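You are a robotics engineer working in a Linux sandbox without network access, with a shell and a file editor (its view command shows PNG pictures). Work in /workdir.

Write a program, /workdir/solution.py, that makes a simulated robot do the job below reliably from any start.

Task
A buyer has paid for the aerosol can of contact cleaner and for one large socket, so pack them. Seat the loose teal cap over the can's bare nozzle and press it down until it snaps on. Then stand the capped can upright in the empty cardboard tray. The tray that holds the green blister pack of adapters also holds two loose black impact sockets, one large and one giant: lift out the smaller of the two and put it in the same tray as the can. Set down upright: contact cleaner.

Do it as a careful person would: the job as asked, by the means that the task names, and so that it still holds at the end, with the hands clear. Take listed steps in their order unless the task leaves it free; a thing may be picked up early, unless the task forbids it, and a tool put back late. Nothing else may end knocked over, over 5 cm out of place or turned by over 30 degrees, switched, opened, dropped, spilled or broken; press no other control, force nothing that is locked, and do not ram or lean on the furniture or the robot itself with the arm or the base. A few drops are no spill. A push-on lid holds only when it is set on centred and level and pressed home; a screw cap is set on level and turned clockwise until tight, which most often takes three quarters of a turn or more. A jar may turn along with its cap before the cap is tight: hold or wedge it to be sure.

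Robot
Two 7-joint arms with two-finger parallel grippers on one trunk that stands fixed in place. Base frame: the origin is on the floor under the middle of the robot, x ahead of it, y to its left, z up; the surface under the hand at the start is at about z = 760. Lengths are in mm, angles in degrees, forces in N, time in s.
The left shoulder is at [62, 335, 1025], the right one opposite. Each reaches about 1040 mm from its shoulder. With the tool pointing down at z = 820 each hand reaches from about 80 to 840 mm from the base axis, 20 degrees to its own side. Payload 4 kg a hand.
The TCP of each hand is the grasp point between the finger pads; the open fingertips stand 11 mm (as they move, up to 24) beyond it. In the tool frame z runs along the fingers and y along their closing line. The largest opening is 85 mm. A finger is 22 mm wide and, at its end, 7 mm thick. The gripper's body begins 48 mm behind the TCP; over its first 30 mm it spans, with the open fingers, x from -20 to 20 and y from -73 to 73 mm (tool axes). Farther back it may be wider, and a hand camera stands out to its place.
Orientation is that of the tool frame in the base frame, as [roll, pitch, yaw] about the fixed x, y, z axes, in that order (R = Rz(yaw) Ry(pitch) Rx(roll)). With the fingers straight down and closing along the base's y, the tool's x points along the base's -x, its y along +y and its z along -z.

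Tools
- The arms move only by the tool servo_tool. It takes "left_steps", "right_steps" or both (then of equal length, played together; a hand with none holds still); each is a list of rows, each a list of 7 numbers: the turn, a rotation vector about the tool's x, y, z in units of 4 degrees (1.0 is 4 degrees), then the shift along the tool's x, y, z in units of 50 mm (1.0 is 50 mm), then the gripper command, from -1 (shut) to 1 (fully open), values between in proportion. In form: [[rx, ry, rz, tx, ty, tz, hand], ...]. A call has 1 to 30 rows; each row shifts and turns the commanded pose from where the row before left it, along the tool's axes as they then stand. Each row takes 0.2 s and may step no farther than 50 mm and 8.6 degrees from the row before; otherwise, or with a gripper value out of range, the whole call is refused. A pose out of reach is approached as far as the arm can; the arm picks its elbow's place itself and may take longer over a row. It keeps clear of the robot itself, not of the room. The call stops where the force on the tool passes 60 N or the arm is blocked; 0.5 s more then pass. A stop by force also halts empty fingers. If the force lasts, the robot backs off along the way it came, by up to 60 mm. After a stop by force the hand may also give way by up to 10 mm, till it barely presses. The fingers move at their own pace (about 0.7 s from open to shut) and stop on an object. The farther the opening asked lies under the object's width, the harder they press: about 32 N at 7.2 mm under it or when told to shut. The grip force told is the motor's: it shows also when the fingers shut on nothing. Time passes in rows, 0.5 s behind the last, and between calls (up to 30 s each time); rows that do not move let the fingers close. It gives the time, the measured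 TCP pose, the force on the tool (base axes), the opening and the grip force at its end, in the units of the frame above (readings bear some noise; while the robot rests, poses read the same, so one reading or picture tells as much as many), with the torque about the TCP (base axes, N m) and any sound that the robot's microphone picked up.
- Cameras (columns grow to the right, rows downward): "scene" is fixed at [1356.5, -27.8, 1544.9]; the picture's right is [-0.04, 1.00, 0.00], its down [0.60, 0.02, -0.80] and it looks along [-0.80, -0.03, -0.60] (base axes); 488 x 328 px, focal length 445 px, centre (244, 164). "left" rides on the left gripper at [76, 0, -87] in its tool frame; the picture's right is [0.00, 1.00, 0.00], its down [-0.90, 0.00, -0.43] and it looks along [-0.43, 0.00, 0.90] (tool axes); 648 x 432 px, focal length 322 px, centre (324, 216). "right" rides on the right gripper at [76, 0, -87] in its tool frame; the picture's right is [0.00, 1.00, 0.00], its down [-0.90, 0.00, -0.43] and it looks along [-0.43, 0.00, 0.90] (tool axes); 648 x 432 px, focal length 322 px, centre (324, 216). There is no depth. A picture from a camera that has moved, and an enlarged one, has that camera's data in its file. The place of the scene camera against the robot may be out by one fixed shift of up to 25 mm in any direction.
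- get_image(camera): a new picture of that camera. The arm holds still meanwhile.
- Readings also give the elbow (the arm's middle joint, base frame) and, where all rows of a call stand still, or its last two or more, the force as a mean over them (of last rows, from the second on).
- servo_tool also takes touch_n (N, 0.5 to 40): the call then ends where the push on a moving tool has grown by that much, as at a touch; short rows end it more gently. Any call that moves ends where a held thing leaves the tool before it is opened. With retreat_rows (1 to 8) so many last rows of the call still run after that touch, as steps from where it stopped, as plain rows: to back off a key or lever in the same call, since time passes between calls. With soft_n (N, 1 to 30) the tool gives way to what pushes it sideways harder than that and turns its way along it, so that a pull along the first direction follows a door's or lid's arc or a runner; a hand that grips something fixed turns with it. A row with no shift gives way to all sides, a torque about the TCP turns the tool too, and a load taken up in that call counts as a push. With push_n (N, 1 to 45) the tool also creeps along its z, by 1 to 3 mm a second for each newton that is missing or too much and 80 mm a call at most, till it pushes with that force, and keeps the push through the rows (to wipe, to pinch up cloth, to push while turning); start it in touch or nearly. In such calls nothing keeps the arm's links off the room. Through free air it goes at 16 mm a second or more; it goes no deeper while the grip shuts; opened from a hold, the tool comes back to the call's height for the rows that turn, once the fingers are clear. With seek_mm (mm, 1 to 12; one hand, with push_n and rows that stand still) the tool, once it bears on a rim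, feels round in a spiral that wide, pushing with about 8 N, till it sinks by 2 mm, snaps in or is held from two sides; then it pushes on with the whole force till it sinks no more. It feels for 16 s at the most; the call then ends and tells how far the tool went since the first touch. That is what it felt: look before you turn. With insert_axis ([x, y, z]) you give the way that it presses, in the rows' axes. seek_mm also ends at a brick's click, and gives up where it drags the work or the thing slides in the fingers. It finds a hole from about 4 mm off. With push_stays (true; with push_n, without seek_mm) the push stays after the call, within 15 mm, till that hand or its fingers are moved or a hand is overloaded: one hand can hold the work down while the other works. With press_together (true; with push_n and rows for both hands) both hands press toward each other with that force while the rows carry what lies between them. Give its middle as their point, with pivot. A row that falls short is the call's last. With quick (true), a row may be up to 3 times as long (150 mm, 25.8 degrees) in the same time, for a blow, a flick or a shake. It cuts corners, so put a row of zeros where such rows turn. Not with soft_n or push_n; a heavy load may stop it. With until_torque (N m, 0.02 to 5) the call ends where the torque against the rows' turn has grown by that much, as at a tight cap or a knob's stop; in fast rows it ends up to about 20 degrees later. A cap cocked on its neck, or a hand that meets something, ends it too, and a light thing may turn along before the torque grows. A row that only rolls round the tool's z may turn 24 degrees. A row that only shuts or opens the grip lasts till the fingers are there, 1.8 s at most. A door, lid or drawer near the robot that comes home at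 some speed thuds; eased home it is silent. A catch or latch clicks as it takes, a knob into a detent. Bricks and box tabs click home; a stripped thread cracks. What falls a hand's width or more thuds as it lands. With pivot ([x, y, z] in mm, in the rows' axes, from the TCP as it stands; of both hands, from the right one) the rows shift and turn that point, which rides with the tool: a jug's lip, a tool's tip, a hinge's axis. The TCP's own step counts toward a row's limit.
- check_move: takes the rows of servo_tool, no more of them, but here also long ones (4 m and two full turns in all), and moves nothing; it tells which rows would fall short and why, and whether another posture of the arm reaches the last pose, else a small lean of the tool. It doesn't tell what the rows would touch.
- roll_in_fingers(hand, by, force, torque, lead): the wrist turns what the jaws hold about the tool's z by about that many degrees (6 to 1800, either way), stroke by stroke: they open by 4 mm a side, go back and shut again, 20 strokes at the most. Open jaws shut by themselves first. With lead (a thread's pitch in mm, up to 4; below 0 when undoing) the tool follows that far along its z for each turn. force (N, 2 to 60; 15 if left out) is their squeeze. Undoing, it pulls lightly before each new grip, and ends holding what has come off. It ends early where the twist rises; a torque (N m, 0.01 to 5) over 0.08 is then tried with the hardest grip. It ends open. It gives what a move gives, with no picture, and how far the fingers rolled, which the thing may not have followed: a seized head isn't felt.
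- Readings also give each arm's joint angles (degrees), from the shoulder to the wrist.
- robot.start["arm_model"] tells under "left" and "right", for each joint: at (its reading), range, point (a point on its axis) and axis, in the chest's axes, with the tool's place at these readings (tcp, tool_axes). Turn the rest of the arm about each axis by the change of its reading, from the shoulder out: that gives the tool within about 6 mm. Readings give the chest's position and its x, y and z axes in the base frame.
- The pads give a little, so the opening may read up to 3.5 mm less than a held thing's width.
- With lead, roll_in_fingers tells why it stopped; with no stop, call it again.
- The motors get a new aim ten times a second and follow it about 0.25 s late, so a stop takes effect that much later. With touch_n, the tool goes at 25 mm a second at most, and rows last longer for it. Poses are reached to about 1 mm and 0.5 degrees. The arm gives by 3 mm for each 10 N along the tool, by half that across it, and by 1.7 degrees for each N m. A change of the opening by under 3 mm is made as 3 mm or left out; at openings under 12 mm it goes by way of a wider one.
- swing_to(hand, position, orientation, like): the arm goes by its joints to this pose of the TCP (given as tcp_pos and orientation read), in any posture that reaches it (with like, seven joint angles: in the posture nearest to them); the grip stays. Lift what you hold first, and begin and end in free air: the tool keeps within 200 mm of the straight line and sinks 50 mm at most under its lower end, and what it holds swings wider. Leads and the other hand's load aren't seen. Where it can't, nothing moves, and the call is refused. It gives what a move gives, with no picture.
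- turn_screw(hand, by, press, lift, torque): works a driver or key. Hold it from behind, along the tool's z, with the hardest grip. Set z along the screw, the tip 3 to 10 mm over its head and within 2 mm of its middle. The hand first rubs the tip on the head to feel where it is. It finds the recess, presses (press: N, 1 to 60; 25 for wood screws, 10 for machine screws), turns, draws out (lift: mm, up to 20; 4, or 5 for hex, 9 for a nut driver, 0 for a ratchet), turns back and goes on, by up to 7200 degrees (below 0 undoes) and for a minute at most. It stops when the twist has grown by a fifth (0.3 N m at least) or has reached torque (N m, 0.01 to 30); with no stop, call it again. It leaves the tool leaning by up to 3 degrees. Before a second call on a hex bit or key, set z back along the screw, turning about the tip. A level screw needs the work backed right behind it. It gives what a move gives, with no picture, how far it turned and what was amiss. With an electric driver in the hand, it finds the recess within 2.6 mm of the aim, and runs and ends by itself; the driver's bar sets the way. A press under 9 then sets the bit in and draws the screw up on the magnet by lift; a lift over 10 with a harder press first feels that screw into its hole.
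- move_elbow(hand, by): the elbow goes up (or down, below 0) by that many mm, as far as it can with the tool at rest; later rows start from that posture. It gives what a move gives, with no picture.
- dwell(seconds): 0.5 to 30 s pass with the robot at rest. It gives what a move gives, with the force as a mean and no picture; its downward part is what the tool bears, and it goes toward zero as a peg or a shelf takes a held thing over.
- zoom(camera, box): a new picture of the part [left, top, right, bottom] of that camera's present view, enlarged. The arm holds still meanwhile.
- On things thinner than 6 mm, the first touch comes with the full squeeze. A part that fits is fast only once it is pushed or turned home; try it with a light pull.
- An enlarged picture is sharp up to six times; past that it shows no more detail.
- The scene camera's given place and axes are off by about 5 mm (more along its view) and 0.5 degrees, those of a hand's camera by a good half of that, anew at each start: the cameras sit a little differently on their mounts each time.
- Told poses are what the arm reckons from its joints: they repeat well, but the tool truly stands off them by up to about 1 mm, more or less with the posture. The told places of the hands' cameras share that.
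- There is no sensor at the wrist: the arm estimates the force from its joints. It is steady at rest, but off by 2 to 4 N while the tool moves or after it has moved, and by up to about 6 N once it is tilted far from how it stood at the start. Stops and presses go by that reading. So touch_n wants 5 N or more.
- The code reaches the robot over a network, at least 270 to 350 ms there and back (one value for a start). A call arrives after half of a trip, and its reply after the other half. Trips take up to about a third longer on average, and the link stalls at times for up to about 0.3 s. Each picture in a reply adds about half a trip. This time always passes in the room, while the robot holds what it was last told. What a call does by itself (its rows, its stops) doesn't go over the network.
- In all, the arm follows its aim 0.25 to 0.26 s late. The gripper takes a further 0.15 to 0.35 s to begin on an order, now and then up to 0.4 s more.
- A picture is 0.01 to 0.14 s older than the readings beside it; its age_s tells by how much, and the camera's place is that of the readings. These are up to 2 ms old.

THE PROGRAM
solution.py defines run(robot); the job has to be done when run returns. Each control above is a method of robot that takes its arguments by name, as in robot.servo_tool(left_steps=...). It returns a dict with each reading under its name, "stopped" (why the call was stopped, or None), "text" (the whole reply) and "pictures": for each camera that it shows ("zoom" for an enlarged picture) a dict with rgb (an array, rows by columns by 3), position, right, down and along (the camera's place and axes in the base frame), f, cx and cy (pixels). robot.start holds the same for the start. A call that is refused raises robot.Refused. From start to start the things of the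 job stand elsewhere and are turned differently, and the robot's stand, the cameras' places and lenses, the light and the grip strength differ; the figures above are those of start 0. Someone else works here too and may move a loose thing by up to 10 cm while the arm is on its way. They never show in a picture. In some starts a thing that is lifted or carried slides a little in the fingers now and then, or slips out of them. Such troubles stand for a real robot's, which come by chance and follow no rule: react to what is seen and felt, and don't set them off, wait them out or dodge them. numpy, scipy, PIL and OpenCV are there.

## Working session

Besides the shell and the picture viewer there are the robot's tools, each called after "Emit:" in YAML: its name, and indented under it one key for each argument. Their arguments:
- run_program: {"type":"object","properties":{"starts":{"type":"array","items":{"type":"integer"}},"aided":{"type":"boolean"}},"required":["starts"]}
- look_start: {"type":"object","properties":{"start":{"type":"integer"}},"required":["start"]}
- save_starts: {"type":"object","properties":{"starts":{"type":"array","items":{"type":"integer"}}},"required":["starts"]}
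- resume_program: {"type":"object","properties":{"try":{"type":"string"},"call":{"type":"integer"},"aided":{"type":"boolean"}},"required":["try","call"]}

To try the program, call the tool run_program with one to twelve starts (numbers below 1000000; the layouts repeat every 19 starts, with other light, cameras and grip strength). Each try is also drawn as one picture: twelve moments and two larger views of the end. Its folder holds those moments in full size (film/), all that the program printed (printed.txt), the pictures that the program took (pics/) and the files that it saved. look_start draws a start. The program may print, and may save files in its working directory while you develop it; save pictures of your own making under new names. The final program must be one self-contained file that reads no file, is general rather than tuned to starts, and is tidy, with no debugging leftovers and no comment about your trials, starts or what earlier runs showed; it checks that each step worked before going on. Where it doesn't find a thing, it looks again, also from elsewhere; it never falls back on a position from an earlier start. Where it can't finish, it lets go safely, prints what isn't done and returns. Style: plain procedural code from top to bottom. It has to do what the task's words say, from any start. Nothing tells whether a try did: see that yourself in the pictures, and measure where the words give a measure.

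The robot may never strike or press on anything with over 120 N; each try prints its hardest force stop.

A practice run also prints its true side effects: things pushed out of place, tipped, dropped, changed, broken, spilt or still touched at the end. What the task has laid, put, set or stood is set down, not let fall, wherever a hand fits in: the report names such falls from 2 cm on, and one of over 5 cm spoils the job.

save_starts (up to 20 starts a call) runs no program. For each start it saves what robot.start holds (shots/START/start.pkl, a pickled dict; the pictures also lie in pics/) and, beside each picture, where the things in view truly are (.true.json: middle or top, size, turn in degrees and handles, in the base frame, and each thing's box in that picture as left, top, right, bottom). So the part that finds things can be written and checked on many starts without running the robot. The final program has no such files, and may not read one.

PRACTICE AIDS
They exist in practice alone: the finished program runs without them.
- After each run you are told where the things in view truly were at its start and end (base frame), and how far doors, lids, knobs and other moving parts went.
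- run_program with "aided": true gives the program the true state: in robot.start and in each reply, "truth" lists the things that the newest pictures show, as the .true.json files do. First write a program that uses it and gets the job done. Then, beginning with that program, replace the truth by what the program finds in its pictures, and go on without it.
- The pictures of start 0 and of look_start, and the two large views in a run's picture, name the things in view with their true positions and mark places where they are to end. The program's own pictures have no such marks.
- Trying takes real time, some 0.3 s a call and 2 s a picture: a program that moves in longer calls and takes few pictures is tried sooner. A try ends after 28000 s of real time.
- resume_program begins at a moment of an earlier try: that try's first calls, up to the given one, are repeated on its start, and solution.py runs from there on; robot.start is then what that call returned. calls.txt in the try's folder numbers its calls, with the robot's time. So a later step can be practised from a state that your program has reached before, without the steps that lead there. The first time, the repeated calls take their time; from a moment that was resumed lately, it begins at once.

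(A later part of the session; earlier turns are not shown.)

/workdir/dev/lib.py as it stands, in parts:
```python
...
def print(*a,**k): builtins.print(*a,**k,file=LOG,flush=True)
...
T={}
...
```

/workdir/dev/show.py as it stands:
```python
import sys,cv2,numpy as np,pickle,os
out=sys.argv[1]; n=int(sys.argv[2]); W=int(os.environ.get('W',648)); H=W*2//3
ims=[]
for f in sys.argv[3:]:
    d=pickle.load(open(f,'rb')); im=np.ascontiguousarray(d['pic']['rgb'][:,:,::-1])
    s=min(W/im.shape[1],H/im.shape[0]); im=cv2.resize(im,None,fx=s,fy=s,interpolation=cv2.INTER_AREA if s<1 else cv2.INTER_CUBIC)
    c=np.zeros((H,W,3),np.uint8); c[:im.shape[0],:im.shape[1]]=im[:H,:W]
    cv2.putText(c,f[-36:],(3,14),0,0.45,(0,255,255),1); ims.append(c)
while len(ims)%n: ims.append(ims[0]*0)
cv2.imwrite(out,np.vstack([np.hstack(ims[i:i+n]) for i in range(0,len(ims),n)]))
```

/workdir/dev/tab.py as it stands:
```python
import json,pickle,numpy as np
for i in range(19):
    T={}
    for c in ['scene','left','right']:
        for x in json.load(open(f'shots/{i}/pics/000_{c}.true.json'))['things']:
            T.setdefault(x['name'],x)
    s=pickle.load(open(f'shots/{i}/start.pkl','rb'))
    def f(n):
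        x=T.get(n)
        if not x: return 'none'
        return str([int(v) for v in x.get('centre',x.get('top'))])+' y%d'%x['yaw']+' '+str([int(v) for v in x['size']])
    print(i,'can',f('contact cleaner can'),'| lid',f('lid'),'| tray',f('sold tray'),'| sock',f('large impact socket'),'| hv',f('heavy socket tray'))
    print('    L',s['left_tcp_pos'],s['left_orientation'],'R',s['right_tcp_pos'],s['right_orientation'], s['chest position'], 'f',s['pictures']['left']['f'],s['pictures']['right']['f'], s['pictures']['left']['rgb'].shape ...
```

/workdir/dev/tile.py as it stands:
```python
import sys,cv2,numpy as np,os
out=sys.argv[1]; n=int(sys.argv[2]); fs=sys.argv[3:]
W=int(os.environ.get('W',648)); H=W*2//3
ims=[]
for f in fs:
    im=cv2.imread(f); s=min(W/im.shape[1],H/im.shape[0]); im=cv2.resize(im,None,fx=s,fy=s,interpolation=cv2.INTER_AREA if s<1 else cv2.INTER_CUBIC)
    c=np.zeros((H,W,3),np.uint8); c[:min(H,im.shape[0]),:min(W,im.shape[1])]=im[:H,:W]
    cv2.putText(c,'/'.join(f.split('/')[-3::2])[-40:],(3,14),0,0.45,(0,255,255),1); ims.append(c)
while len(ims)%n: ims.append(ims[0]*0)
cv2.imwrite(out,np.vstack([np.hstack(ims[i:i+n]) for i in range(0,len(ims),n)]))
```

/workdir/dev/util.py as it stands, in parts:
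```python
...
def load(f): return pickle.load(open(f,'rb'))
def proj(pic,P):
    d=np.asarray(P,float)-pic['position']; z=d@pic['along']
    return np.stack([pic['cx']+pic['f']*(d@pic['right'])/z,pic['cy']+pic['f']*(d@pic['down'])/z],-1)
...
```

View /workdir/dev/t2.png

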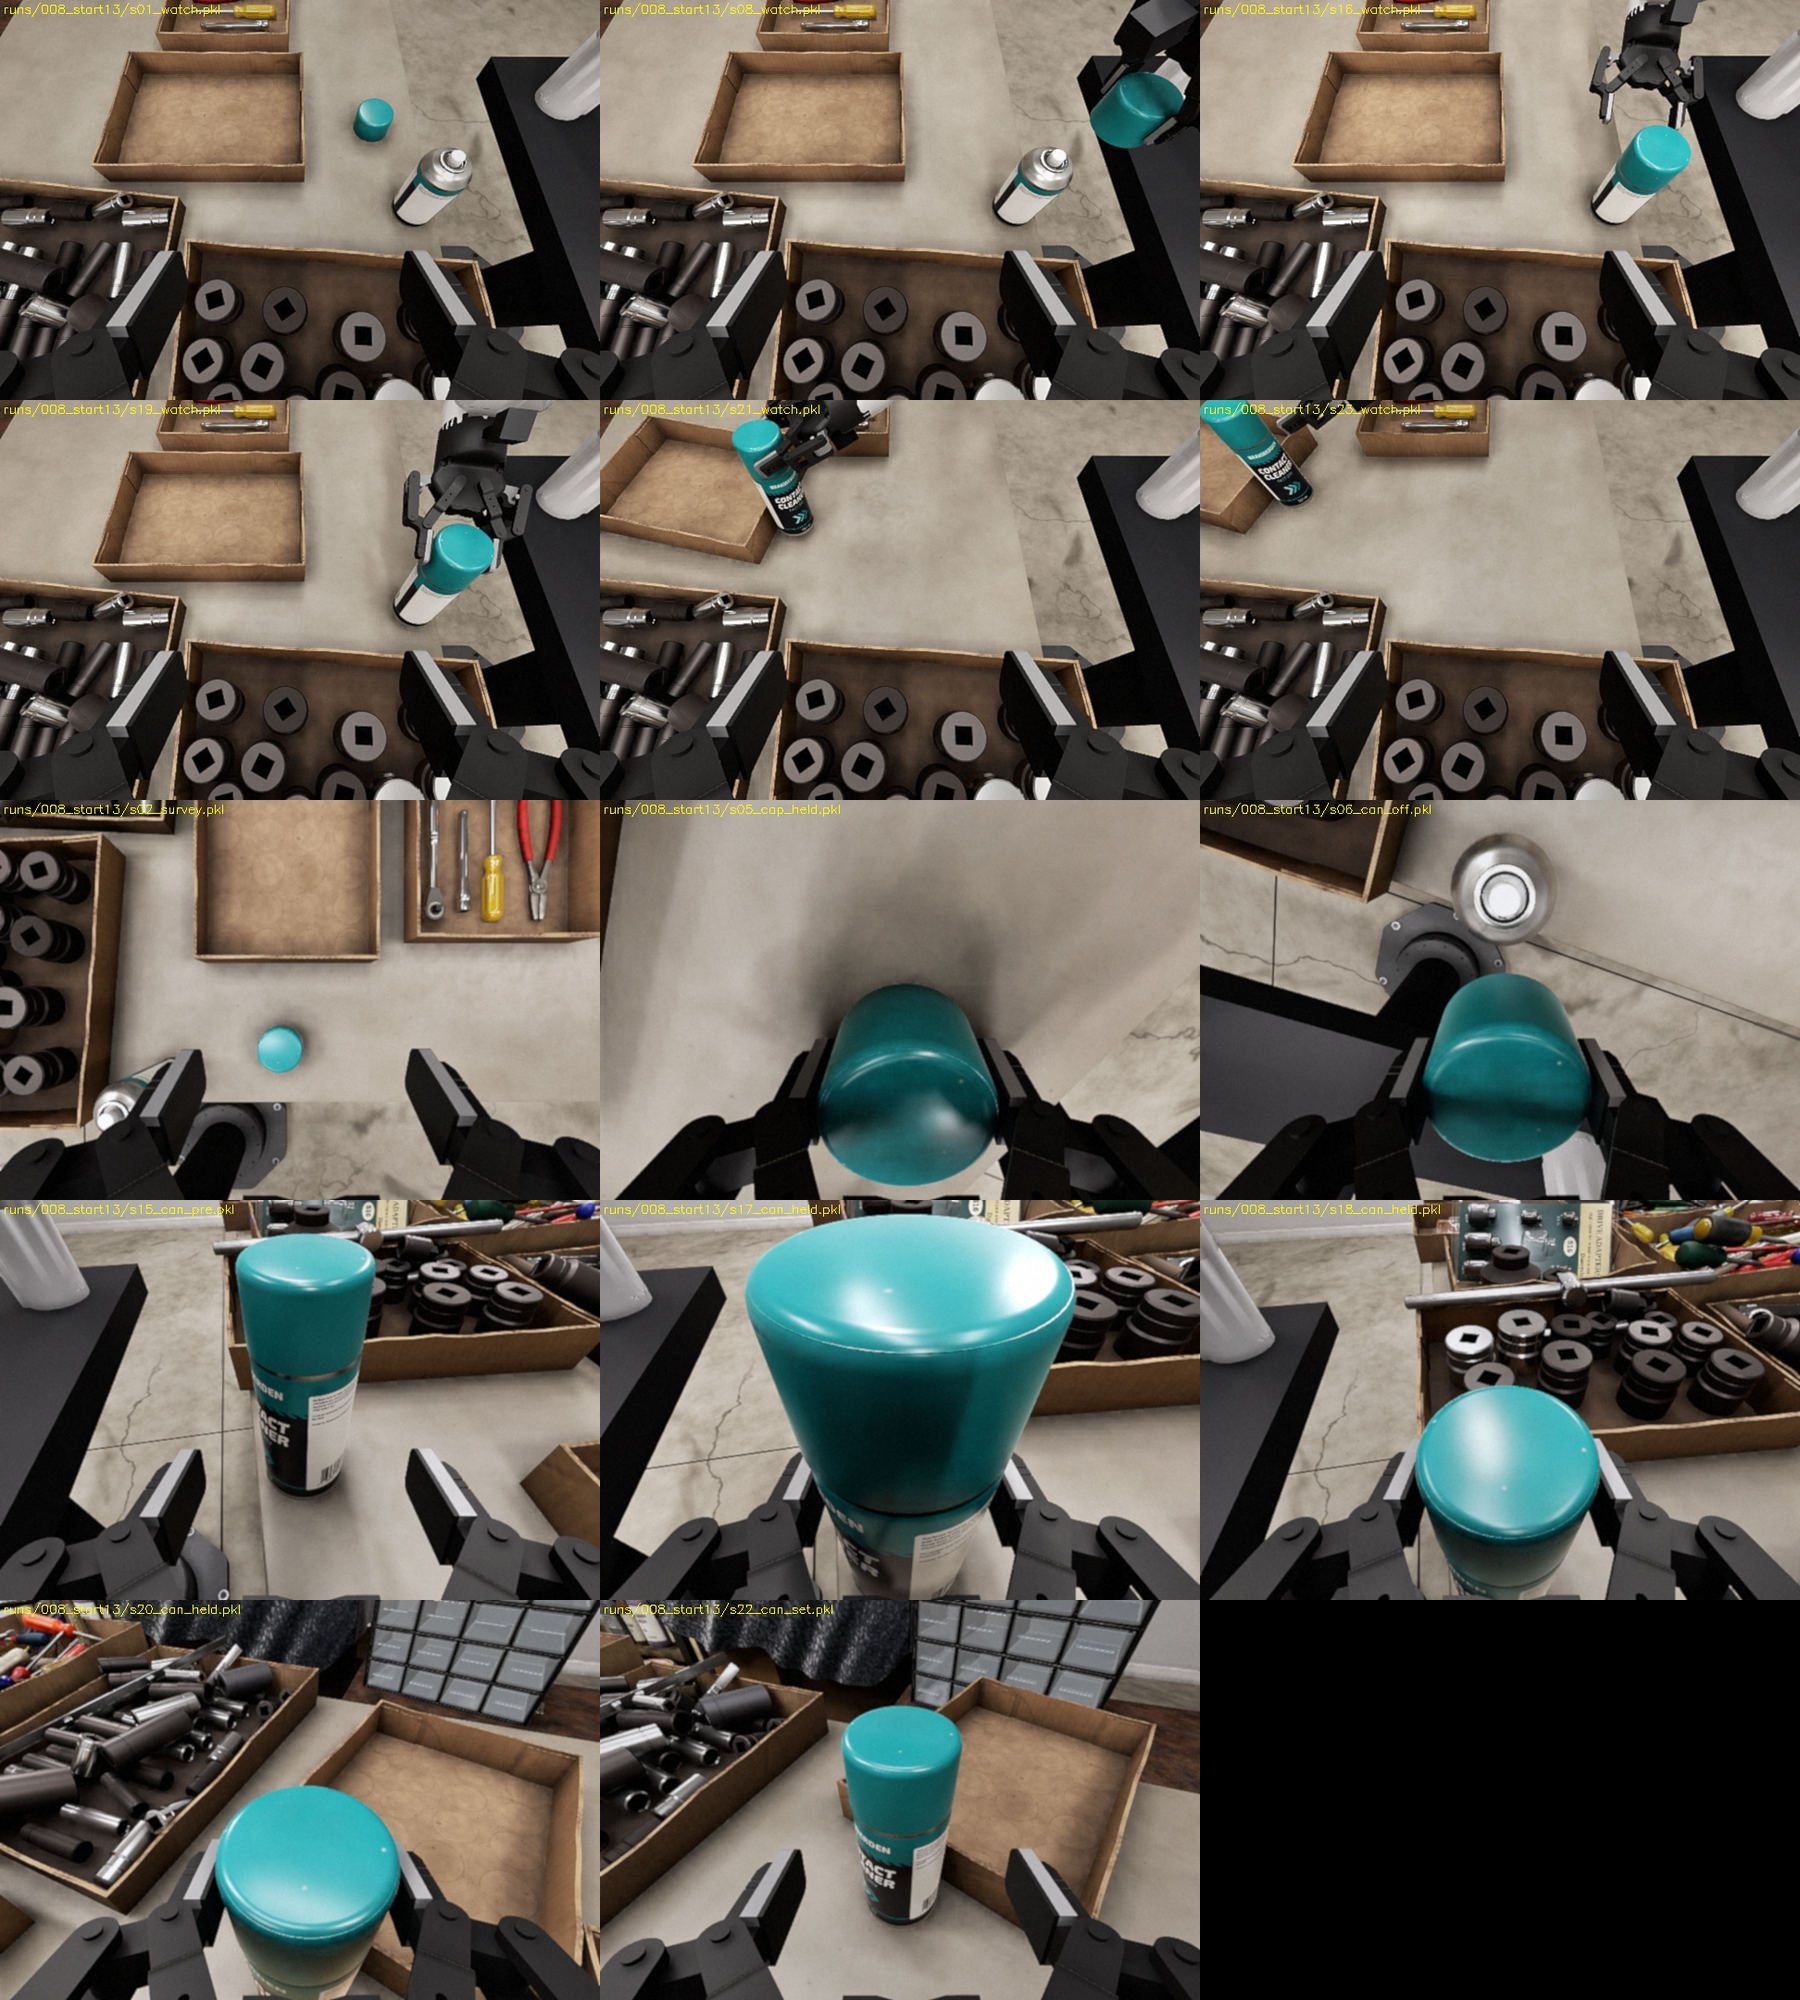

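```bash
cd /workdir && python dev/show.py dev/t2.png 3 runs/006_start3/s*_{surveyL,surveyT,sock_hi,sock_lo,sock_held,sock_relay,sock_put,sock2_hi,sock2_lo,sock2_held,sock_tray,end}.pkl; cat runs/006_start3/printed.txt | head -30; python dev/tab.py | head -40
```

```text
0 can [451, -196, 841] y96 [66, 66, 162] | lid [510, -300, 783] y-90 [66, 66, 46] | tray [800, -310, 764] y-90 [180, 278] | sock [637, 275, 792] y-52 [60, 60, 56] | hv [601, 68, 790] y-90 [271, 397, 60]
    L [541.9, 39.4, 1093.2] [-180.0, 0.0, 180.0] R [428.6, -334.7, 1075.9] [180.0, 0.1, 179.9] [-0.0, -0.0, 1024.9] f 322.4 322.4 (432, 648, 3) (328, 488, 3) set()
1 can [457, -213, 841] y-17 [66, 66, 162] | lid none | tray [750, -310, 764] y-90 [180, 278] | sock [587, 275, 792] y-52 [60, 60, 56] | hv [551, 69, 790] y-90 [271, 397, 60]
    L [543.2, 14.1, 1081.3] [180.0, 0.0, -180.0] R [453.9, -429.5, 1113.6] [180.0, 0.0, 180.0] [-0.0, -0.0, 1024.9] f 322.4 322.4 (432, 648, 3) (328, 488, 3) set()
2 can [499, -78, 841] y40 [66, 66, 162] | lid [510, -250, 783] y-90 [66, 66, 46] | tray [800, -260, 764] y-90 [180, 278] | sock [637, 325, 792] y-52 [60, 60, 56] | hv [601, 118, 790] y-90 [271, 397, 60]
    L [435.1, 149.1, 1123.3] [180.0, 0.0, 180.0] R [464.6, -282.0, 1075.7] [179.9, 0.0, 179.9] [-0.2, -0.0, 1024.8] f 322.4 322.4 (432, 648, 3) (328, 488, 3) {'giant impact socket'}
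3 can [465, -119, 841] y-89 [66, 66, 162] | lid [460, -250, 783] y-90 [66, 66, 46] | tray [750, -260, 764] y-90 [180, 278] | sock [587, 325, 792] y-52 [60, 60, 56] | hv [551, 118, 790] y-90 [271, 397, 60]
    L [439.6, 136.5, 1138.4] [-180.0, 0.1, -179.9] R [367.6, -276.4, 1135.5] [-180.0, 0.0, 179.8] [0.0, -0.1, 1024.9] f 322.4 322.4 (432, 648, 3) (328, 488, 3) set()
4 can [524, -252, 841] y-136 [66, 66, 162] | lid none | tray [850, -360, 764] y-90 [180, 278] | sock [687, 225, 792] y-52 [60, 60, 56] | hv [651, 19, 790] y-90 [271, 397, 60]
    L [543.3, 4.2, 1059.7] [180.0, 0.0, -180.0] R [402.6, -365.3, 1149.0] [-180.0, 0.1, -180.0] [0.0, -0.0, 1024.8] f 322.4 322.4 (432, 648, 3) (328, 488, 3) {'extension bar'}
5 can [569, -147, 841] y-19 [66, 66, 162] | lid [510, -300, 783] y-90 [66, 66, 46] | tray [800, -310, 764] y-90 [180, 278] | sock [637, 275, 792] y-52 [60, 60, 56] | hv [601, 68, 790] y-90 [271, 397, 60]
    L [370.0, 68.1, 1131.2] [-180.0, 0.0, 180.0] R [415.3, -350.9, 1141.2] [-179.9, 0.0, 179.9] [0.1, 0.1, 1024.8] f 322.4 322.4 (432, 648, 3) (328, 488, 3) set()
6 can [653, -411, 841] y176 [66, 66, 162] | lid [510, -350, 783] y-90 [66, 66, 46] | tray [877, -383, 764] y-87 [180, 278] | sock [637, 225, 792] y-52 [60, 60, 56] | hv [601, 19, 790] y-90 [271, 397, 60]
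    L [543.6, -9.9, 1063.0] [-180.0, 0.0, 180.0] R [463.5, -422.4, 1052.7] [180.0, 0.0, 180.0] [0.2, 0.2, 1024.8] f 322.4 322.4 (432, 648, 3) (328, 488, 3) set()
7 can [571, -400, 841] y74 [66, 66, 162] | lid [560, -300, 783] y-90 [66, 66, 46] | tray [850, -310, 764] y-90 [180, 278] | sock [687, 275, 792] y-52 [60, 60, 56] | hv [651, 68, 790] y-90 [271, 397, 60]
    L [459.8, 13.8, 1162.8] [-180.0, 0.1, -180.0] R [479.8, -384.6, 1104.0] [-180.0, 0.0, 180.0] [-0.1, 0.1, 1024.7] f 322.4 322.4 (432, 648, 3) (328, 488, 3) set()
8 can [529, -243, 841] y87 [66, 66, 162] | lid [460, -350, 783] y-90 [66, 66, 46] | tray [750, -360, 764] y-90 [180, 278] | sock [587, 225, 792] y-52 [60, 60, 56] | hv [551, 19, 790] y-90 [271, 397, 60]
    L [460.1, -7.3, 1163.2] [180.0, 0.1, -179.9] R [393.5, -374.7, 1148.8] [-180.0, 0.0, -180.0] [-0.0, 0.1, 1024.8] f 322.4 322.4 (432, 648, 3) (328, 488, 3) set()
9 can [527, -155, 841] y84 [66, 66, 162] | lid [510, -250, 783] y-90 [66, 66, 46] | tray [800, -260, 764] y-90 [180, 278] | sock [637, 325, 792] y-52 [60, 60, 56] | hv [601, 118, 790] y-90 [271, 397, 60]
    L [438.9, 134.1, 1064.5] [-180.0, -0.2, 179.9] R [457.7, -376.8, 1064.2] [-180.0, 0.0, -179.9] [-0.2, 0.1, 1024.8] f 322.4 322.4 (432, 648, 3) (328, 488, 3) set()
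10 can [701, -176, 841] y-89 [66, 66, 162] | lid [460, -350, 783] y-90 [66, 66, 46] | tray [750, -360, 764] y-90 [180, 278] | sock [587, 225, 792] y-52 [60, 60, 56] | hv [551, 19, 790] y-90 [271, 397, 60]
    L [458.8, 34.0, 1162.4] [180.0, 0.0, 180.0] R [458.4, -427.8, 1061.1] [180.0, 0.1, -179.9] [-0.1, 0.0, 1025.0] f 322.4 322.4 (432, 648, 3) (328, 488, 3) set()
11 can [629, -74, 841] y106 [66, 66, 162] | lid [560, -250, 783] y-90 [66, 66, 46] | tray [850, -260, 764] y-90 [180, 278] | sock [687, 325, 792] y-52 [60, 60, 56] | hv [651, 118, 790] y-90 [271, 397, 60]
    L [436.0, 146.3, 1127.4] [-180.0, 0.0, 180.0] R [469.6, -273.6, 1090.3] [180.0, 0.0, 180.0] [0.0, 0.0, 1024.8] f 322.4 322.4 (432, 648, 3) (328, 488, 3) {'giant impact socket'}
12 can [658, -130, 841] y12 [66, 66, 162] | lid [510, -300, 783] y-90 [66, 66, 46] | tray [800, -310, 764] y-90 [180, 278] | sock [637, 275, 792] y-52 [60, 60, 56] | hv [601, 68, 790] y-90 [271, 397, 60]
    L [442.8, 123.4, 1069.0] [179.9, -0.1, -180.0] R [459.6, -290.5, 1081.4] [-179.9, 0.2, 179.9] [0.0, 0.1, 1024.8] f 322.4 322.4 (432, 648, 3) (328, 488, 3) {'giant impact socket'}
13 can [410, -85, 841] y-79 [66, 66, 162] | lid [460, -250, 783] y-90 [66, 66, 46] | tray [750, -260, 764] y-90 [180, 278] | sock [587, 325, 792] y-52 [60, 60, 56] | hv [551, 118, 790] y-90 [271, 397, 60]
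    L [440.7, 133.7, 1111.0] [180.0, 0.1, -179.9] R [404.4, -219.0, 1158.4] [-180.0, 0.1, 180.0] [0.1, -0.0, 1024.8] f 322.4 322.4 (432, 648, 3) (328, 488, 3) set()
14 can [475, -216, 841] y101 [66, 66, 162] | lid [460, -350, 783] y-90 [66, 66, 46] | tray [750, -360, 764] y-90 [180, 278] | sock [587, 225, 792] y-52 [60, 60, 56] | hv [551, 19, 790] y-90 [271, 397, 60]
    L [459.7, 17.6, 1162.4] [-180.0, 0.0, -180.0] R [390.3, -378.1, 1152.4] [180.0, -0.1, 179.9] [0.2, 0.0, 1025.0] f 322.4 322.4 (432, 648, 3) (328, 488, 3) set()
15 can [436, -146, 841] y27 [66, 66, 162] | lid [460, -300, 783] y-90 [66, 66, 46] | tray [750, -310, 764] y-90 [180, 278] | sock [587, 275, 792] y-52 [60, 60, 56] | hv [551, 68, 790] y-90 [271, 397, 60]
    L [457.0, 49.9, 1163.1] [-179.9, 0.1, 179.9] R [444.2, -314.0, 1054.5] [180.0, 0.1, -180.0] [0.0, 0.1, 1024.9] f 322.4 322.4 (432, 648, 3) (328, 488, 3) set()
16 can [559, -142, 841] y-89 [66, 66, 162] | lid [510, -250, 783] y-90 [66, 66, 46] | tray [800, -260, 764] y-90 [180, 278] | sock [637, 325, 792] y-52 [60, 60, 56] | hv [601, 118, 790] y-90 [271, 397, 60]
    L [457.0, 52.5, 1154.6] [180.0, 0.0, -180.0] R [437.0, -323.8, 1059.1] [-180.0, 0.2, -179.9] [-0.1, 0.1, 1024.6] f 322.4 322.4 (432, 648, 3) (328, 488, 3) set()
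17 can [485, -230, 841] y-159 [66, 66, 162] | lid none | tray [800, -360, 764] y-90 [180, 278] | sock [637, 225, 792] y-52 [60, 60, 56] | hv [601, 19, 790] y-90 [271, 397, 60]
    L [542.9, 22.2, 1063.7] [180.0, 0.0, -180.0] R [416.2, -433.7, 1161.3] [-180.0, 0.0, 180.0] [0.1, 0.2, 1024.7] f 322.4 322.4 (432, 648, 3) (328, 488, 3) {'extension bar'}
18 can [616, -212, 841] y135 [66, 66, 162] | lid [560, -350, 783] y-90 [66, 66, 46] | tray [850, -360, 764] y-90 [180, 278] | sock [687, 225, 792] y-52 [60, 60, 56] | hv [651, 18, 790] y-90 [271, 397, 60]
    L [542.8, 32.6, 1093.6] [180.0, -0.1, -180.0] R [419.6, -345.7, 1087.6] [180.0, 0.0, 179.9] [0.1, -0.1, 1024.6] f 322.4 322.4 (432, 648, 3) (328, 488, 3) set()
```

View /workdir/dev/t2.png

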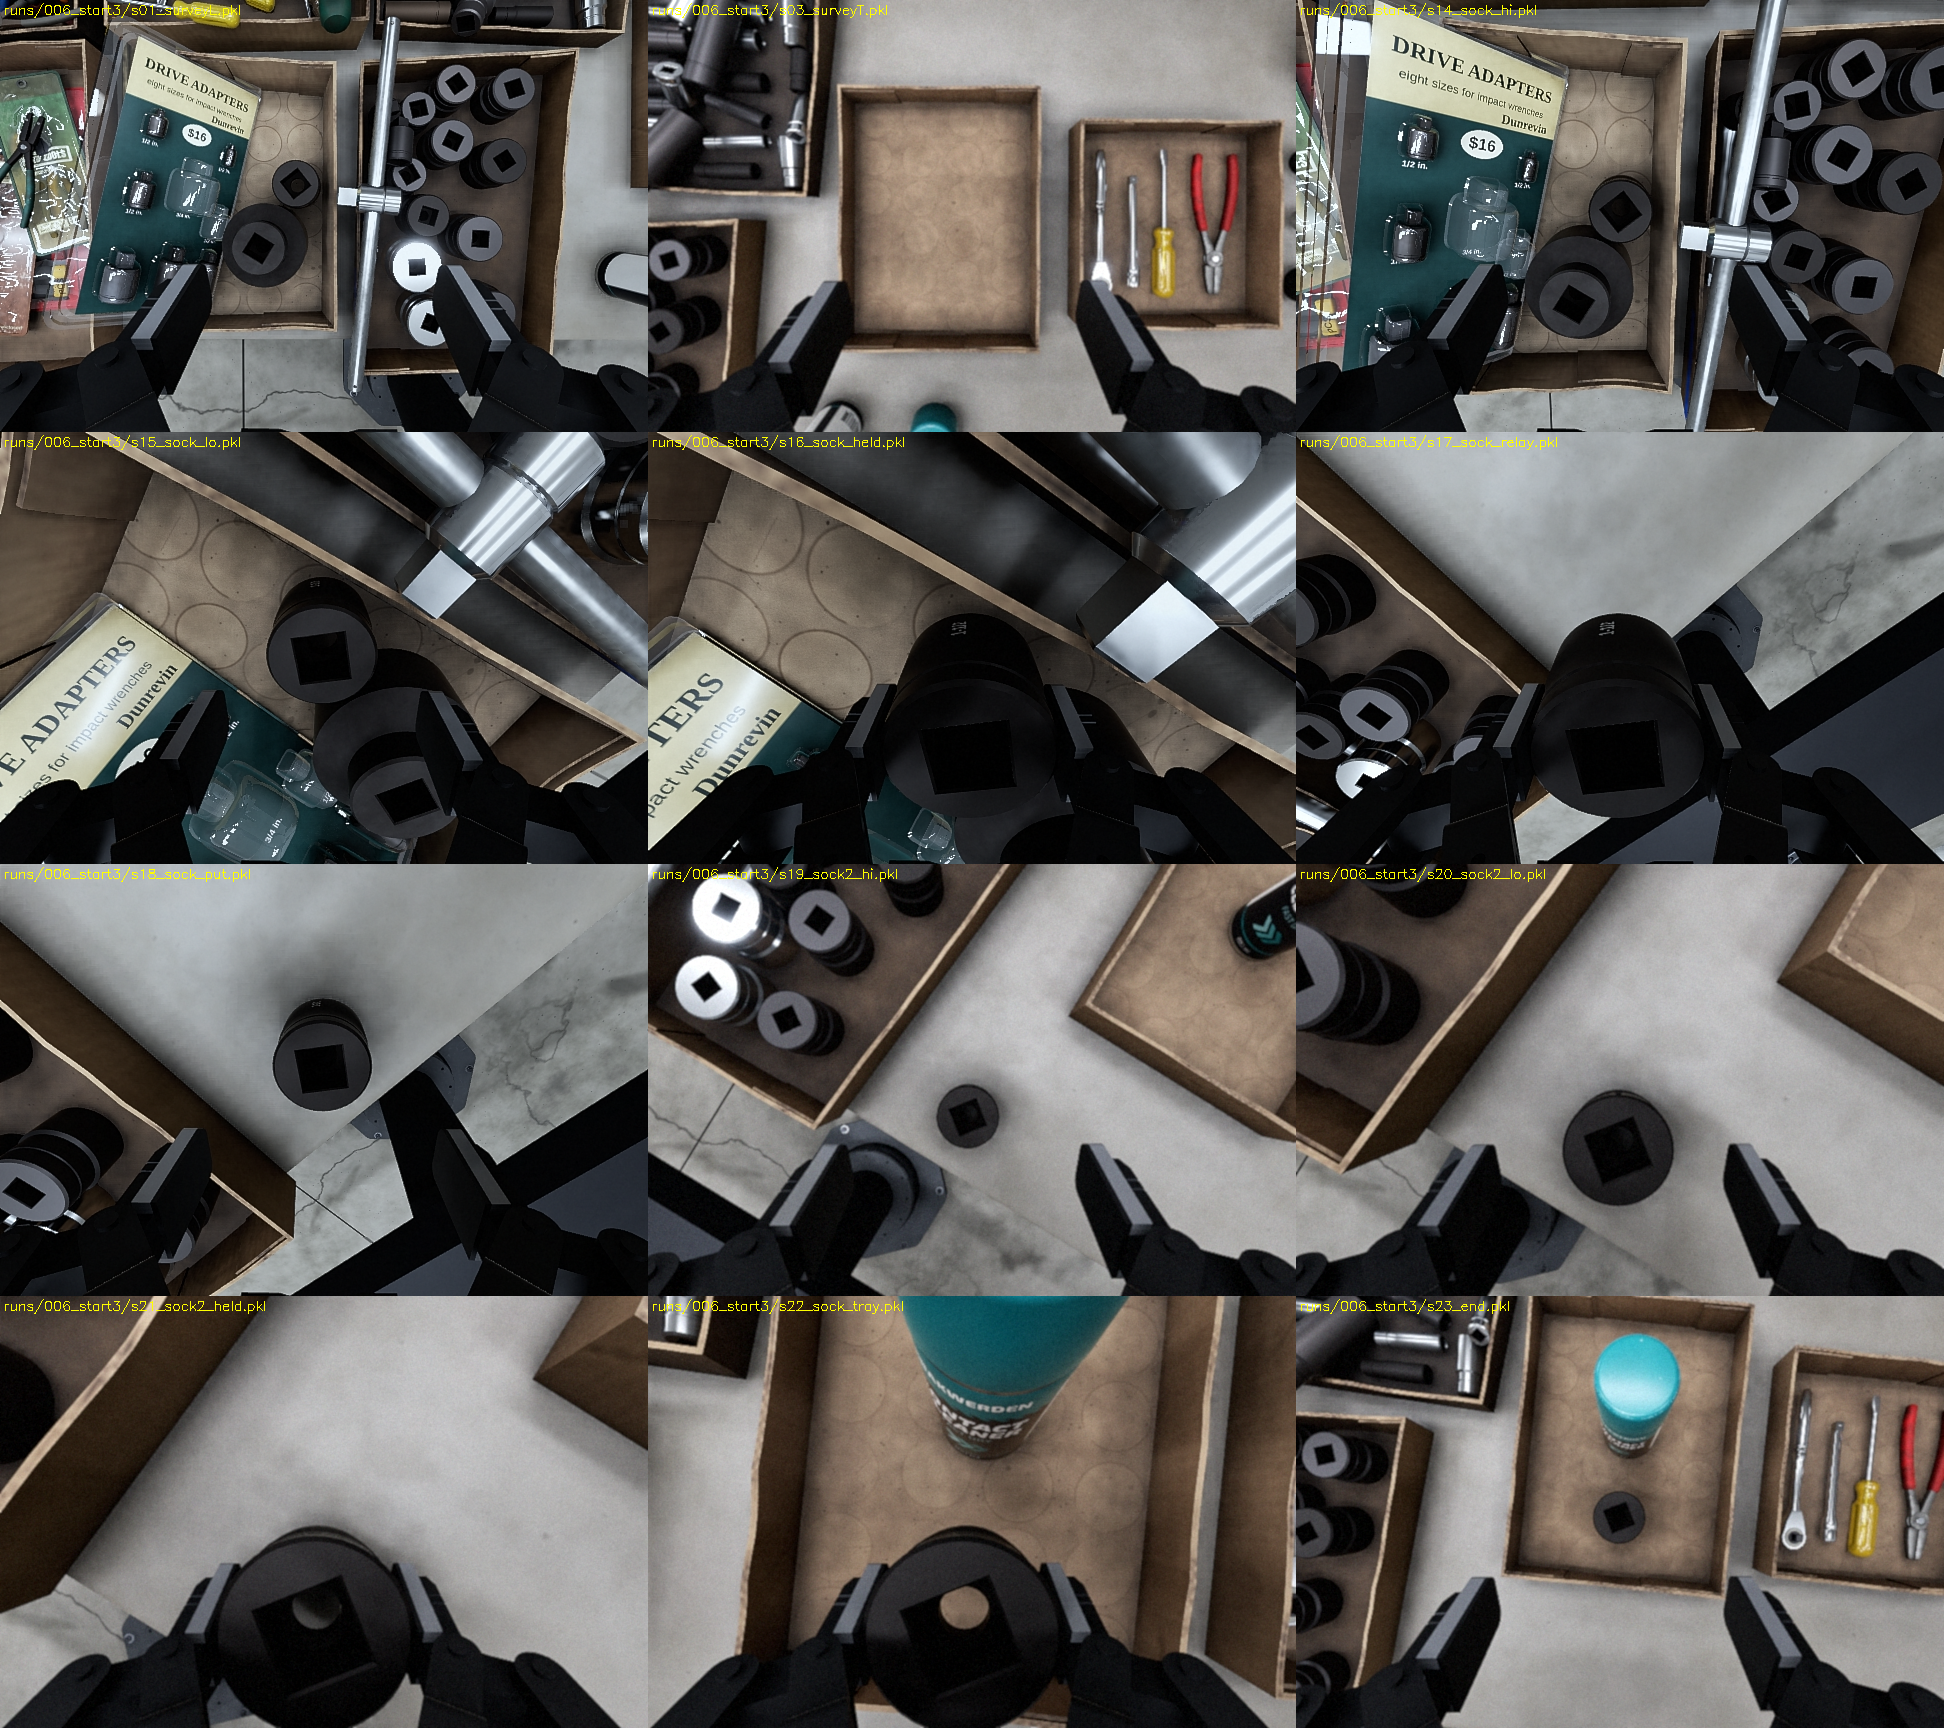

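```bash
cd /workdir && cat > dev/col.py <<'E'
import sys; sys.path.insert(0,'dev')
from util import *
def at(pic,P,r=3):
    u,v=(proj(pic,P)-.5).round().astype(int)
    if not(r<=u<648-r and r<=v<432-r): return np.full(3,np.nan)
    return np.median(pic['rgb'][v-r:v+r+1,u-r:u+r+1].reshape(-1,3),0)
def f(c):
    l=np.log(c+8); return '%4.0f %5.2f %5.2f'%(c.mean(),l[0]-l[2],l[1]-(l[0]+l[2])/2)
print('      table            tray floor       tray rim/wall    cap top   |L  table           floor            sock             pack             heavyfloor')
for d in sorted(glob.glob('runs/00[56]_*')):
    R=load(glob.glob(d+'/s02_*')[0]); Tt=load(glob.glob(d+'/s03_*')[0]); L=load(glob.glob(d+'/s01_*')[0]); T=Tt['T']
    tr=T['tray']['c']; hv=T['heavy']['c']; s=T['sock']['c']; lid=T['lid']['c']
    print(d[-7:].ljust(7),'|'.join([f(at(Tt['pic'],[tr[0]+170,tr[1],760])),f(at(Tt['pic'],tr)),f(at(Tt['pic'],tr+[0,-88,25],1)),f(at(R['pic'],lid+[0,0,23])),
      f(at(L['pic'],[hv[0]+50,hv[1]-175,760])),f(at(L['pic'],s+[80,20,-28])),f(at(L['pic'],s+[0,21,28],1)),f(at(L['pic'],s+[-10,140,75],1))]))
E
python dev/col.py; python - <<'E'
import cv2
im=cv2.imread('/workdir/start0/pics/000_scene.png'); print(im.shape)
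import glob
fs=['/workdir/shots/%d/pics/000_scene.png'%k for k in (0,3,6,10)]
print(glob.glob('/workdir/shots/0/pics/*'))
E
W=900 python dev/tile.py dev/t.png 2 shots/{0,3,6,10}/pics/*scene.png
```

```text
      table            tray floor       tray rim/wall    cap top   |L  table           floor            sock             pack             heavyfloor
_start0   56  0.54 -0.01| 139  0.30 -0.00|  91  0.34 -0.02| 117 -1.06  0.45| 204  0.00 -0.01| 181  0.19  0.00|  65  0.00 -0.04|  60 -0.49  0.17
_start1   84  0.54  0.01| 178  0.33  0.01| 118  0.38  0.01| 174 -0.59  0.27| 208  0.03 -0.00| 187  0.21  0.01|  69  0.01 -0.02|  49 -0.50  0.22
start10   71  0.66  0.04| 161  0.39  0.05| 124  0.42  0.03| 179 -0.56  0.28| nan   nan   nan| 192  0.31  0.03|  75  0.19  0.00| 114 -0.09  0.09
start11   68  0.80  0.07| 151  0.43  0.06| 128  0.50  0.05| 196 -0.25  0.16| 177  0.16  0.03| 176  0.32  0.05|  65  0.26  0.02|  57 -0.25  0.25
_start2   56  0.75 -0.00| 147  0.47  0.03| 119  0.51  0.00| 194 -0.25  0.13| 216  0.14  0.01| 196  0.34  0.03|  77  0.25 -0.02|  54 -0.12  0.15
_start3   73  0.50 -0.01| 144  0.30  0.01| 115  0.30 -0.02| 179 -0.38  0.13| 178 -0.05  0.01| 165  0.14  0.02|  57 -0.08 -0.02|  32 -0.63  0.23
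_start4   62  0.75  0.05| 152  0.42  0.06| 125  0.48  0.04| 183 -0.43  0.22| nan   nan   nan| 185  0.41  0.04|  66  0.30  0.01| 127 -0.02  0.11
_start5   82  0.69 -0.00| 188  0.40  0.01| 154  0.46 -0.02| 153 -0.80  0.39| 201  0.12 -0.01| 194  0.25  0.00|  79  0.16 -0.04|  59 -0.34  0.20
_start6  nan   nan   nan| 156  0.25  0.03| 121  0.30  0.01| 192 -0.42  0.16| 207  0.14  0.03| 197  0.17  0.01|  75  0.02 -0.02| 125 -0.19  0.07
_start7   69  0.59  0.03| 174  0.28  0.03| 142  0.34  0.03| 192 -0.49  0.21| 203  0.08  0.02| 182  0.26  0.03|  66  0.12 -0.02|  64 -0.39  0.22
_start8   53  0.45  0.02| 138  0.27  0.03| 102  0.29  0.02| 159 -0.90  0.39| nan   nan   nan| 190  0.20  0.03|  65 -0.01 -0.01|  91 -0.31  0.12
_start9   75  0.55 -0.01| 151  0.33  0.01| 118  0.39 -0.01| 172 -0.50  0.21| 223  0.06  0.00| 217  0.21  0.01|  77  0.07 -0.03|  62 -0.42  0.22
(328, 488, 3)
['/workdir/shots/0/pics/000_scene.png', '/workdir/shots/0/pics/000_left.json', '/workdir/shots/0/pics/000_left.png', '/workdir/shots/0/pics/000_scene.json', '/workdir/shots/0/pics/000_scene.true.json', '/workdir/shots/0/pics/000_right.true.json', '/workdir/shots/0/pics/000_right.png', '/workdir/shots/0/pics/000_left.true.json', '/workdir/shots/0/pics/000_right.json']
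```

View /workdir/dev/t.png

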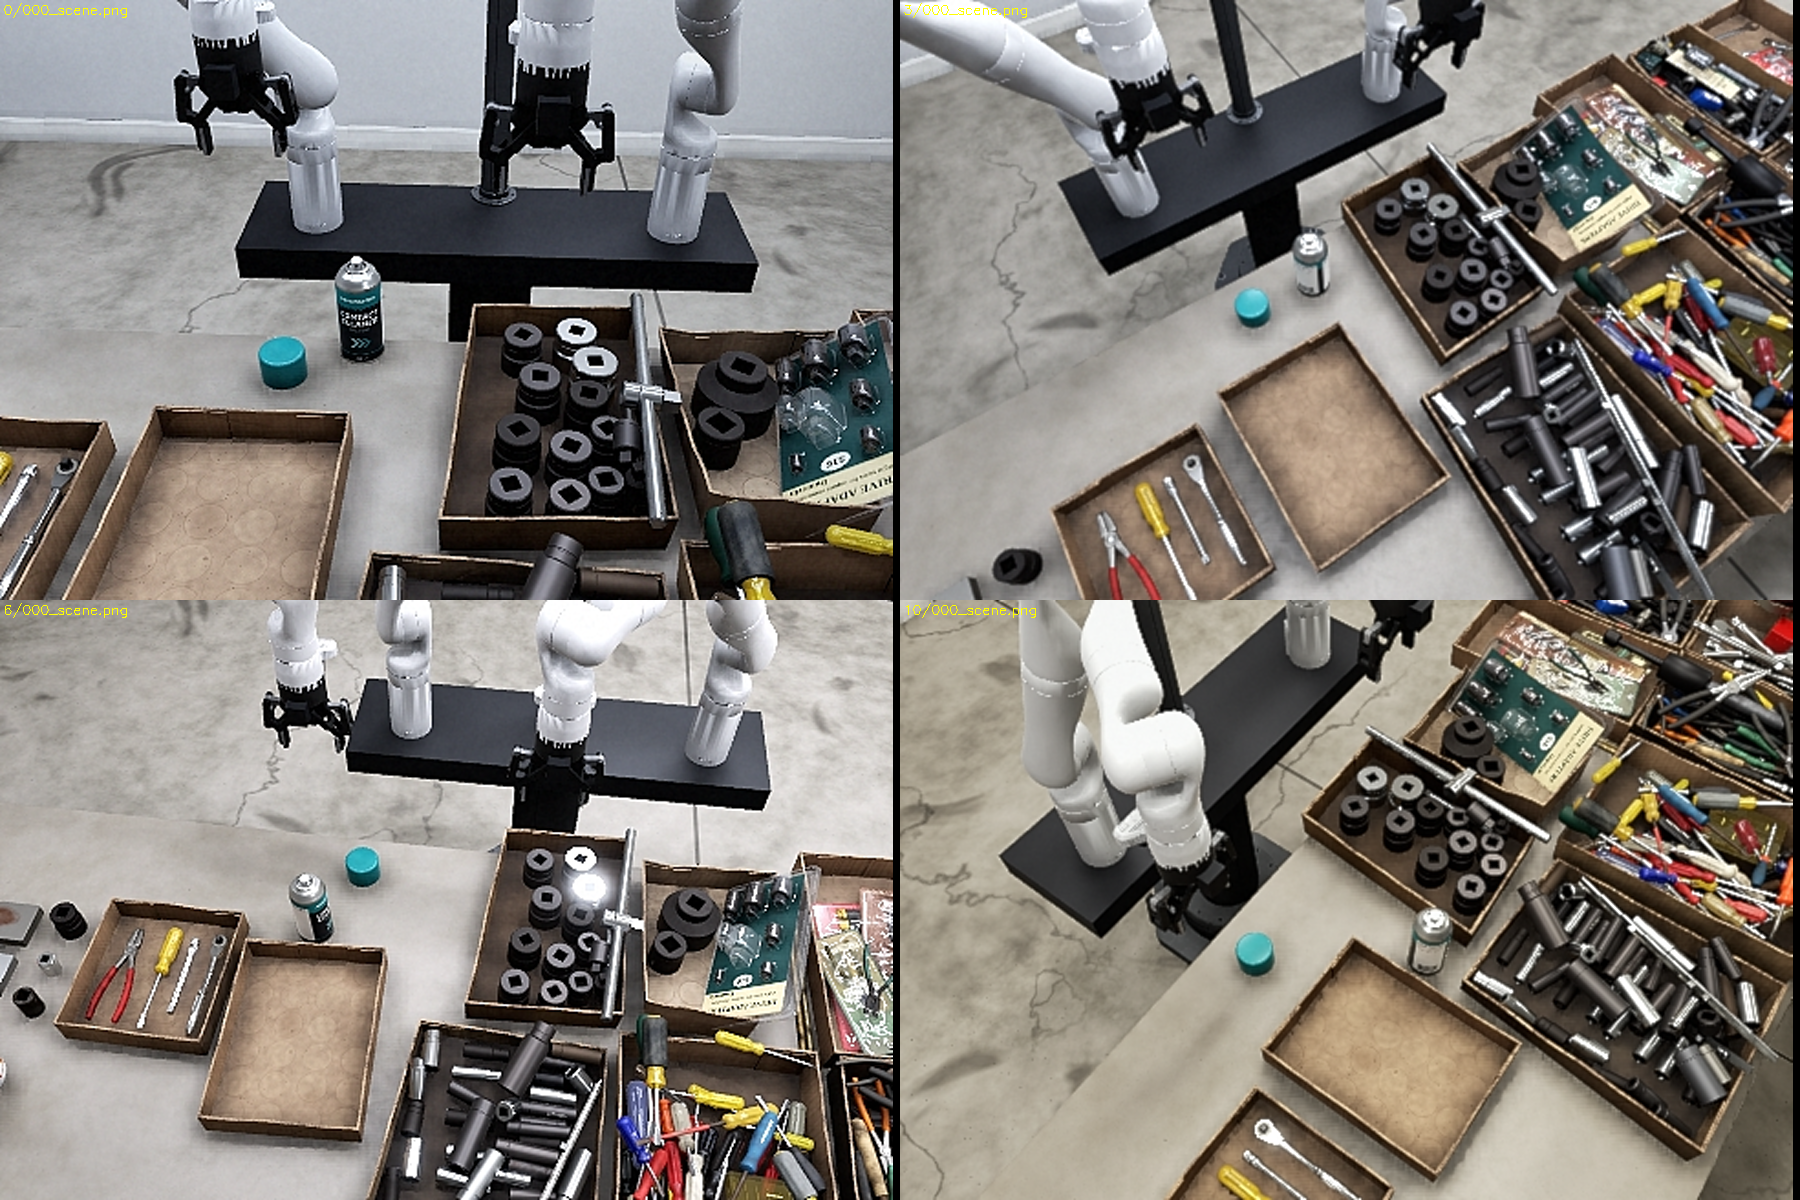

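```bash
cd /workdir && cat > dev/feat.py <<'E'
import sys; sys.path.insert(0,'dev')
from util import *
def cast(pic):
    s=np.sqrt(cv2.GaussianBlur(pic['rgb'].astype(np.float32),(0,0),2))
    w=s[...,0]-s[...,2]; g=s[...,1]-s[...,0]; l=s.mean(2)
    m=(l>np.percentile(l,50))&(np.abs(w)<2.2)
    c=np.percentile(w[m],25)
    for k in range(6):
        mm=m&(np.abs(w-c)<0.35); c=np.median(w[mm])
    return c,np.median(g[mm])
def feats(pic,c):
    s=np.sqrt(cv2.GaussianBlur(pic['rgb'].astype(np.float32),(0,0),1))
    return s[...,0]-s[...,2]-c[0], s[...,1]-s[...,0]-c[1], s.mean(2)
if __name__=='__main__':
  rows=[]
  for d in sorted(glob.glob('runs/00[56]_*')):
    print(d,[np.round(cast(load(glob.glob(d+'/s*_'+t+'.pkl')[0])['pic']),2).tolist() for t in ['surveyR','surveyT','cap_lo','surveyL','sock_put'] if glob.glob(d+'/s*_'+t+'.pkl')])
  for d,t,ref in [('runs/006_start11','surveyL','sock_put'),('runs/006_start6','sock_lo','sock_put'),('runs/006_start2','surveyR','surveyR'),('runs/006_start8','can_off','surveyR')]:
    p=load(glob.glob(d+'/s*_'+t+'.pkl')[0])['pic']; c=cast(load(glob.glob(d+'/s*_'+ref+'.pkl')[0])['pic'])
    w,g,l=feats(p,c)
    cm=lambda a,lo,hi: cv2.applyColorMap(np.clip((a-lo)/(hi-lo)*255,0,255).astype(np.uint8),cv2.COLORMAP_JET)
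    rows.append(np.hstack([p['rgb'][...,::-1],cm(w,-1,3),cm(g,-1,3)]))
  cv2.imwrite('dev/t.png',np.vstack(rows))
E
python dev/feat.py
```

```text
runs/005_start0 [[0.20000000298023224, -0.10999999940395355], [0.25, -0.14000000059604645], [0.23999999463558197, -0.12999999523162842], [0.18000000715255737, -0.15000000596046448], [0.2199999988079071, -0.17000000178813934]]
runs/005_start1 [[0.4399999976158142, -0.17000000178813934], [0.5600000023841858, -0.23000000417232513], [0.4399999976158142, -0.1599999964237213], [0.2800000011920929, -0.11999999731779099], [0.33000001311302185, -0.15000000596046448]]
runs/006_start10 [[0.7900000214576721, -0.18000000715255737], [0.8600000143051147, -0.20000000298023224], [0.800000011920929, -0.17000000178813934], [0.49000000953674316, -0.17000000178813934], [1.2000000476837158, -0.4399999976158142]]
runs/006_start11 [[1.2100000381469727, -0.3400000035762787], [1.2799999713897705, -0.3700000047683716], [1.2799999713897705, -0.36000001430511475], [1.3200000524520874, -0.41999998688697815], [1.3899999856948853, -0.44999998807907104]]
runs/006_start2 [[1.1799999475479126, -0.49000000953674316], [1.2699999809265137, -0.5299999713897705], [1.2400000095367432, -0.5299999713897705], [1.4600000381469727, -0.6299999952316284], [1.440000057220459, -0.6399999856948853]]
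runs/006_start3 [[0.10999999940395355, -0.05999999865889549], [0.1899999976158142, -0.09000000357627869], [0.09000000357627869, -0.03999999910593033], [-0.20999999344348907, 0.1899999976158142], [-0.18000000715255737, 0.18000000715255737]]
runs/006_start4 [[0.9900000095367432, -0.18000000715255737], [1.059999942779541, -0.2199999988079071], [1.0700000524520874, -0.23000000417232513], [0.8899999856948853, -0.3799999952316284], [1.8799999952316284, -0.7599999904632568]]
runs/006_start5 [[1.149999976158142, -0.6200000047683716], [1.2200000286102295, -0.6600000262260437], [1.100000023841858, -0.6000000238418579], [0.9300000071525574, -0.5], [1.0299999713897705, -0.5400000214576721]]
runs/006_start6 [[0.05000000074505806, 0.07999999821186066], [0.07000000029802322, 0.05999999865889549], [0.019999999552965164, 0.09000000357627869], [0.25, -0.07000000029802322], [0.3100000023841858, -0.09000000357627869]]
runs/006_start7 [[0.23999999463558197, 0.05000000074505806], [0.3100000023841858, 0.019999999552965164], [0.3100000023841858, 0.029999999329447746], [0.7400000095367432, -0.2199999988079071], [0.8100000023841858, -0.25]]
runs/006_start8 [[-0.03999999910593033, 0.1899999976158142], [0.03999999910593033, 0.14000000059604645], [-0.05999999865889549, 0.1899999976158142], [0.14000000059604645, 0.11999999731779099], [0.1599999964237213, 0.10999999940395355]]
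runs/006_start9 [[0.46000000834465027, -0.25999999046325684], [0.5299999713897705, -0.28999999165534973], [0.4099999964237213, -0.23999999463558197], [0.550000011920929, -0.25999999046325684], [0.6200000047683716, -0.30000001192092896]]
```

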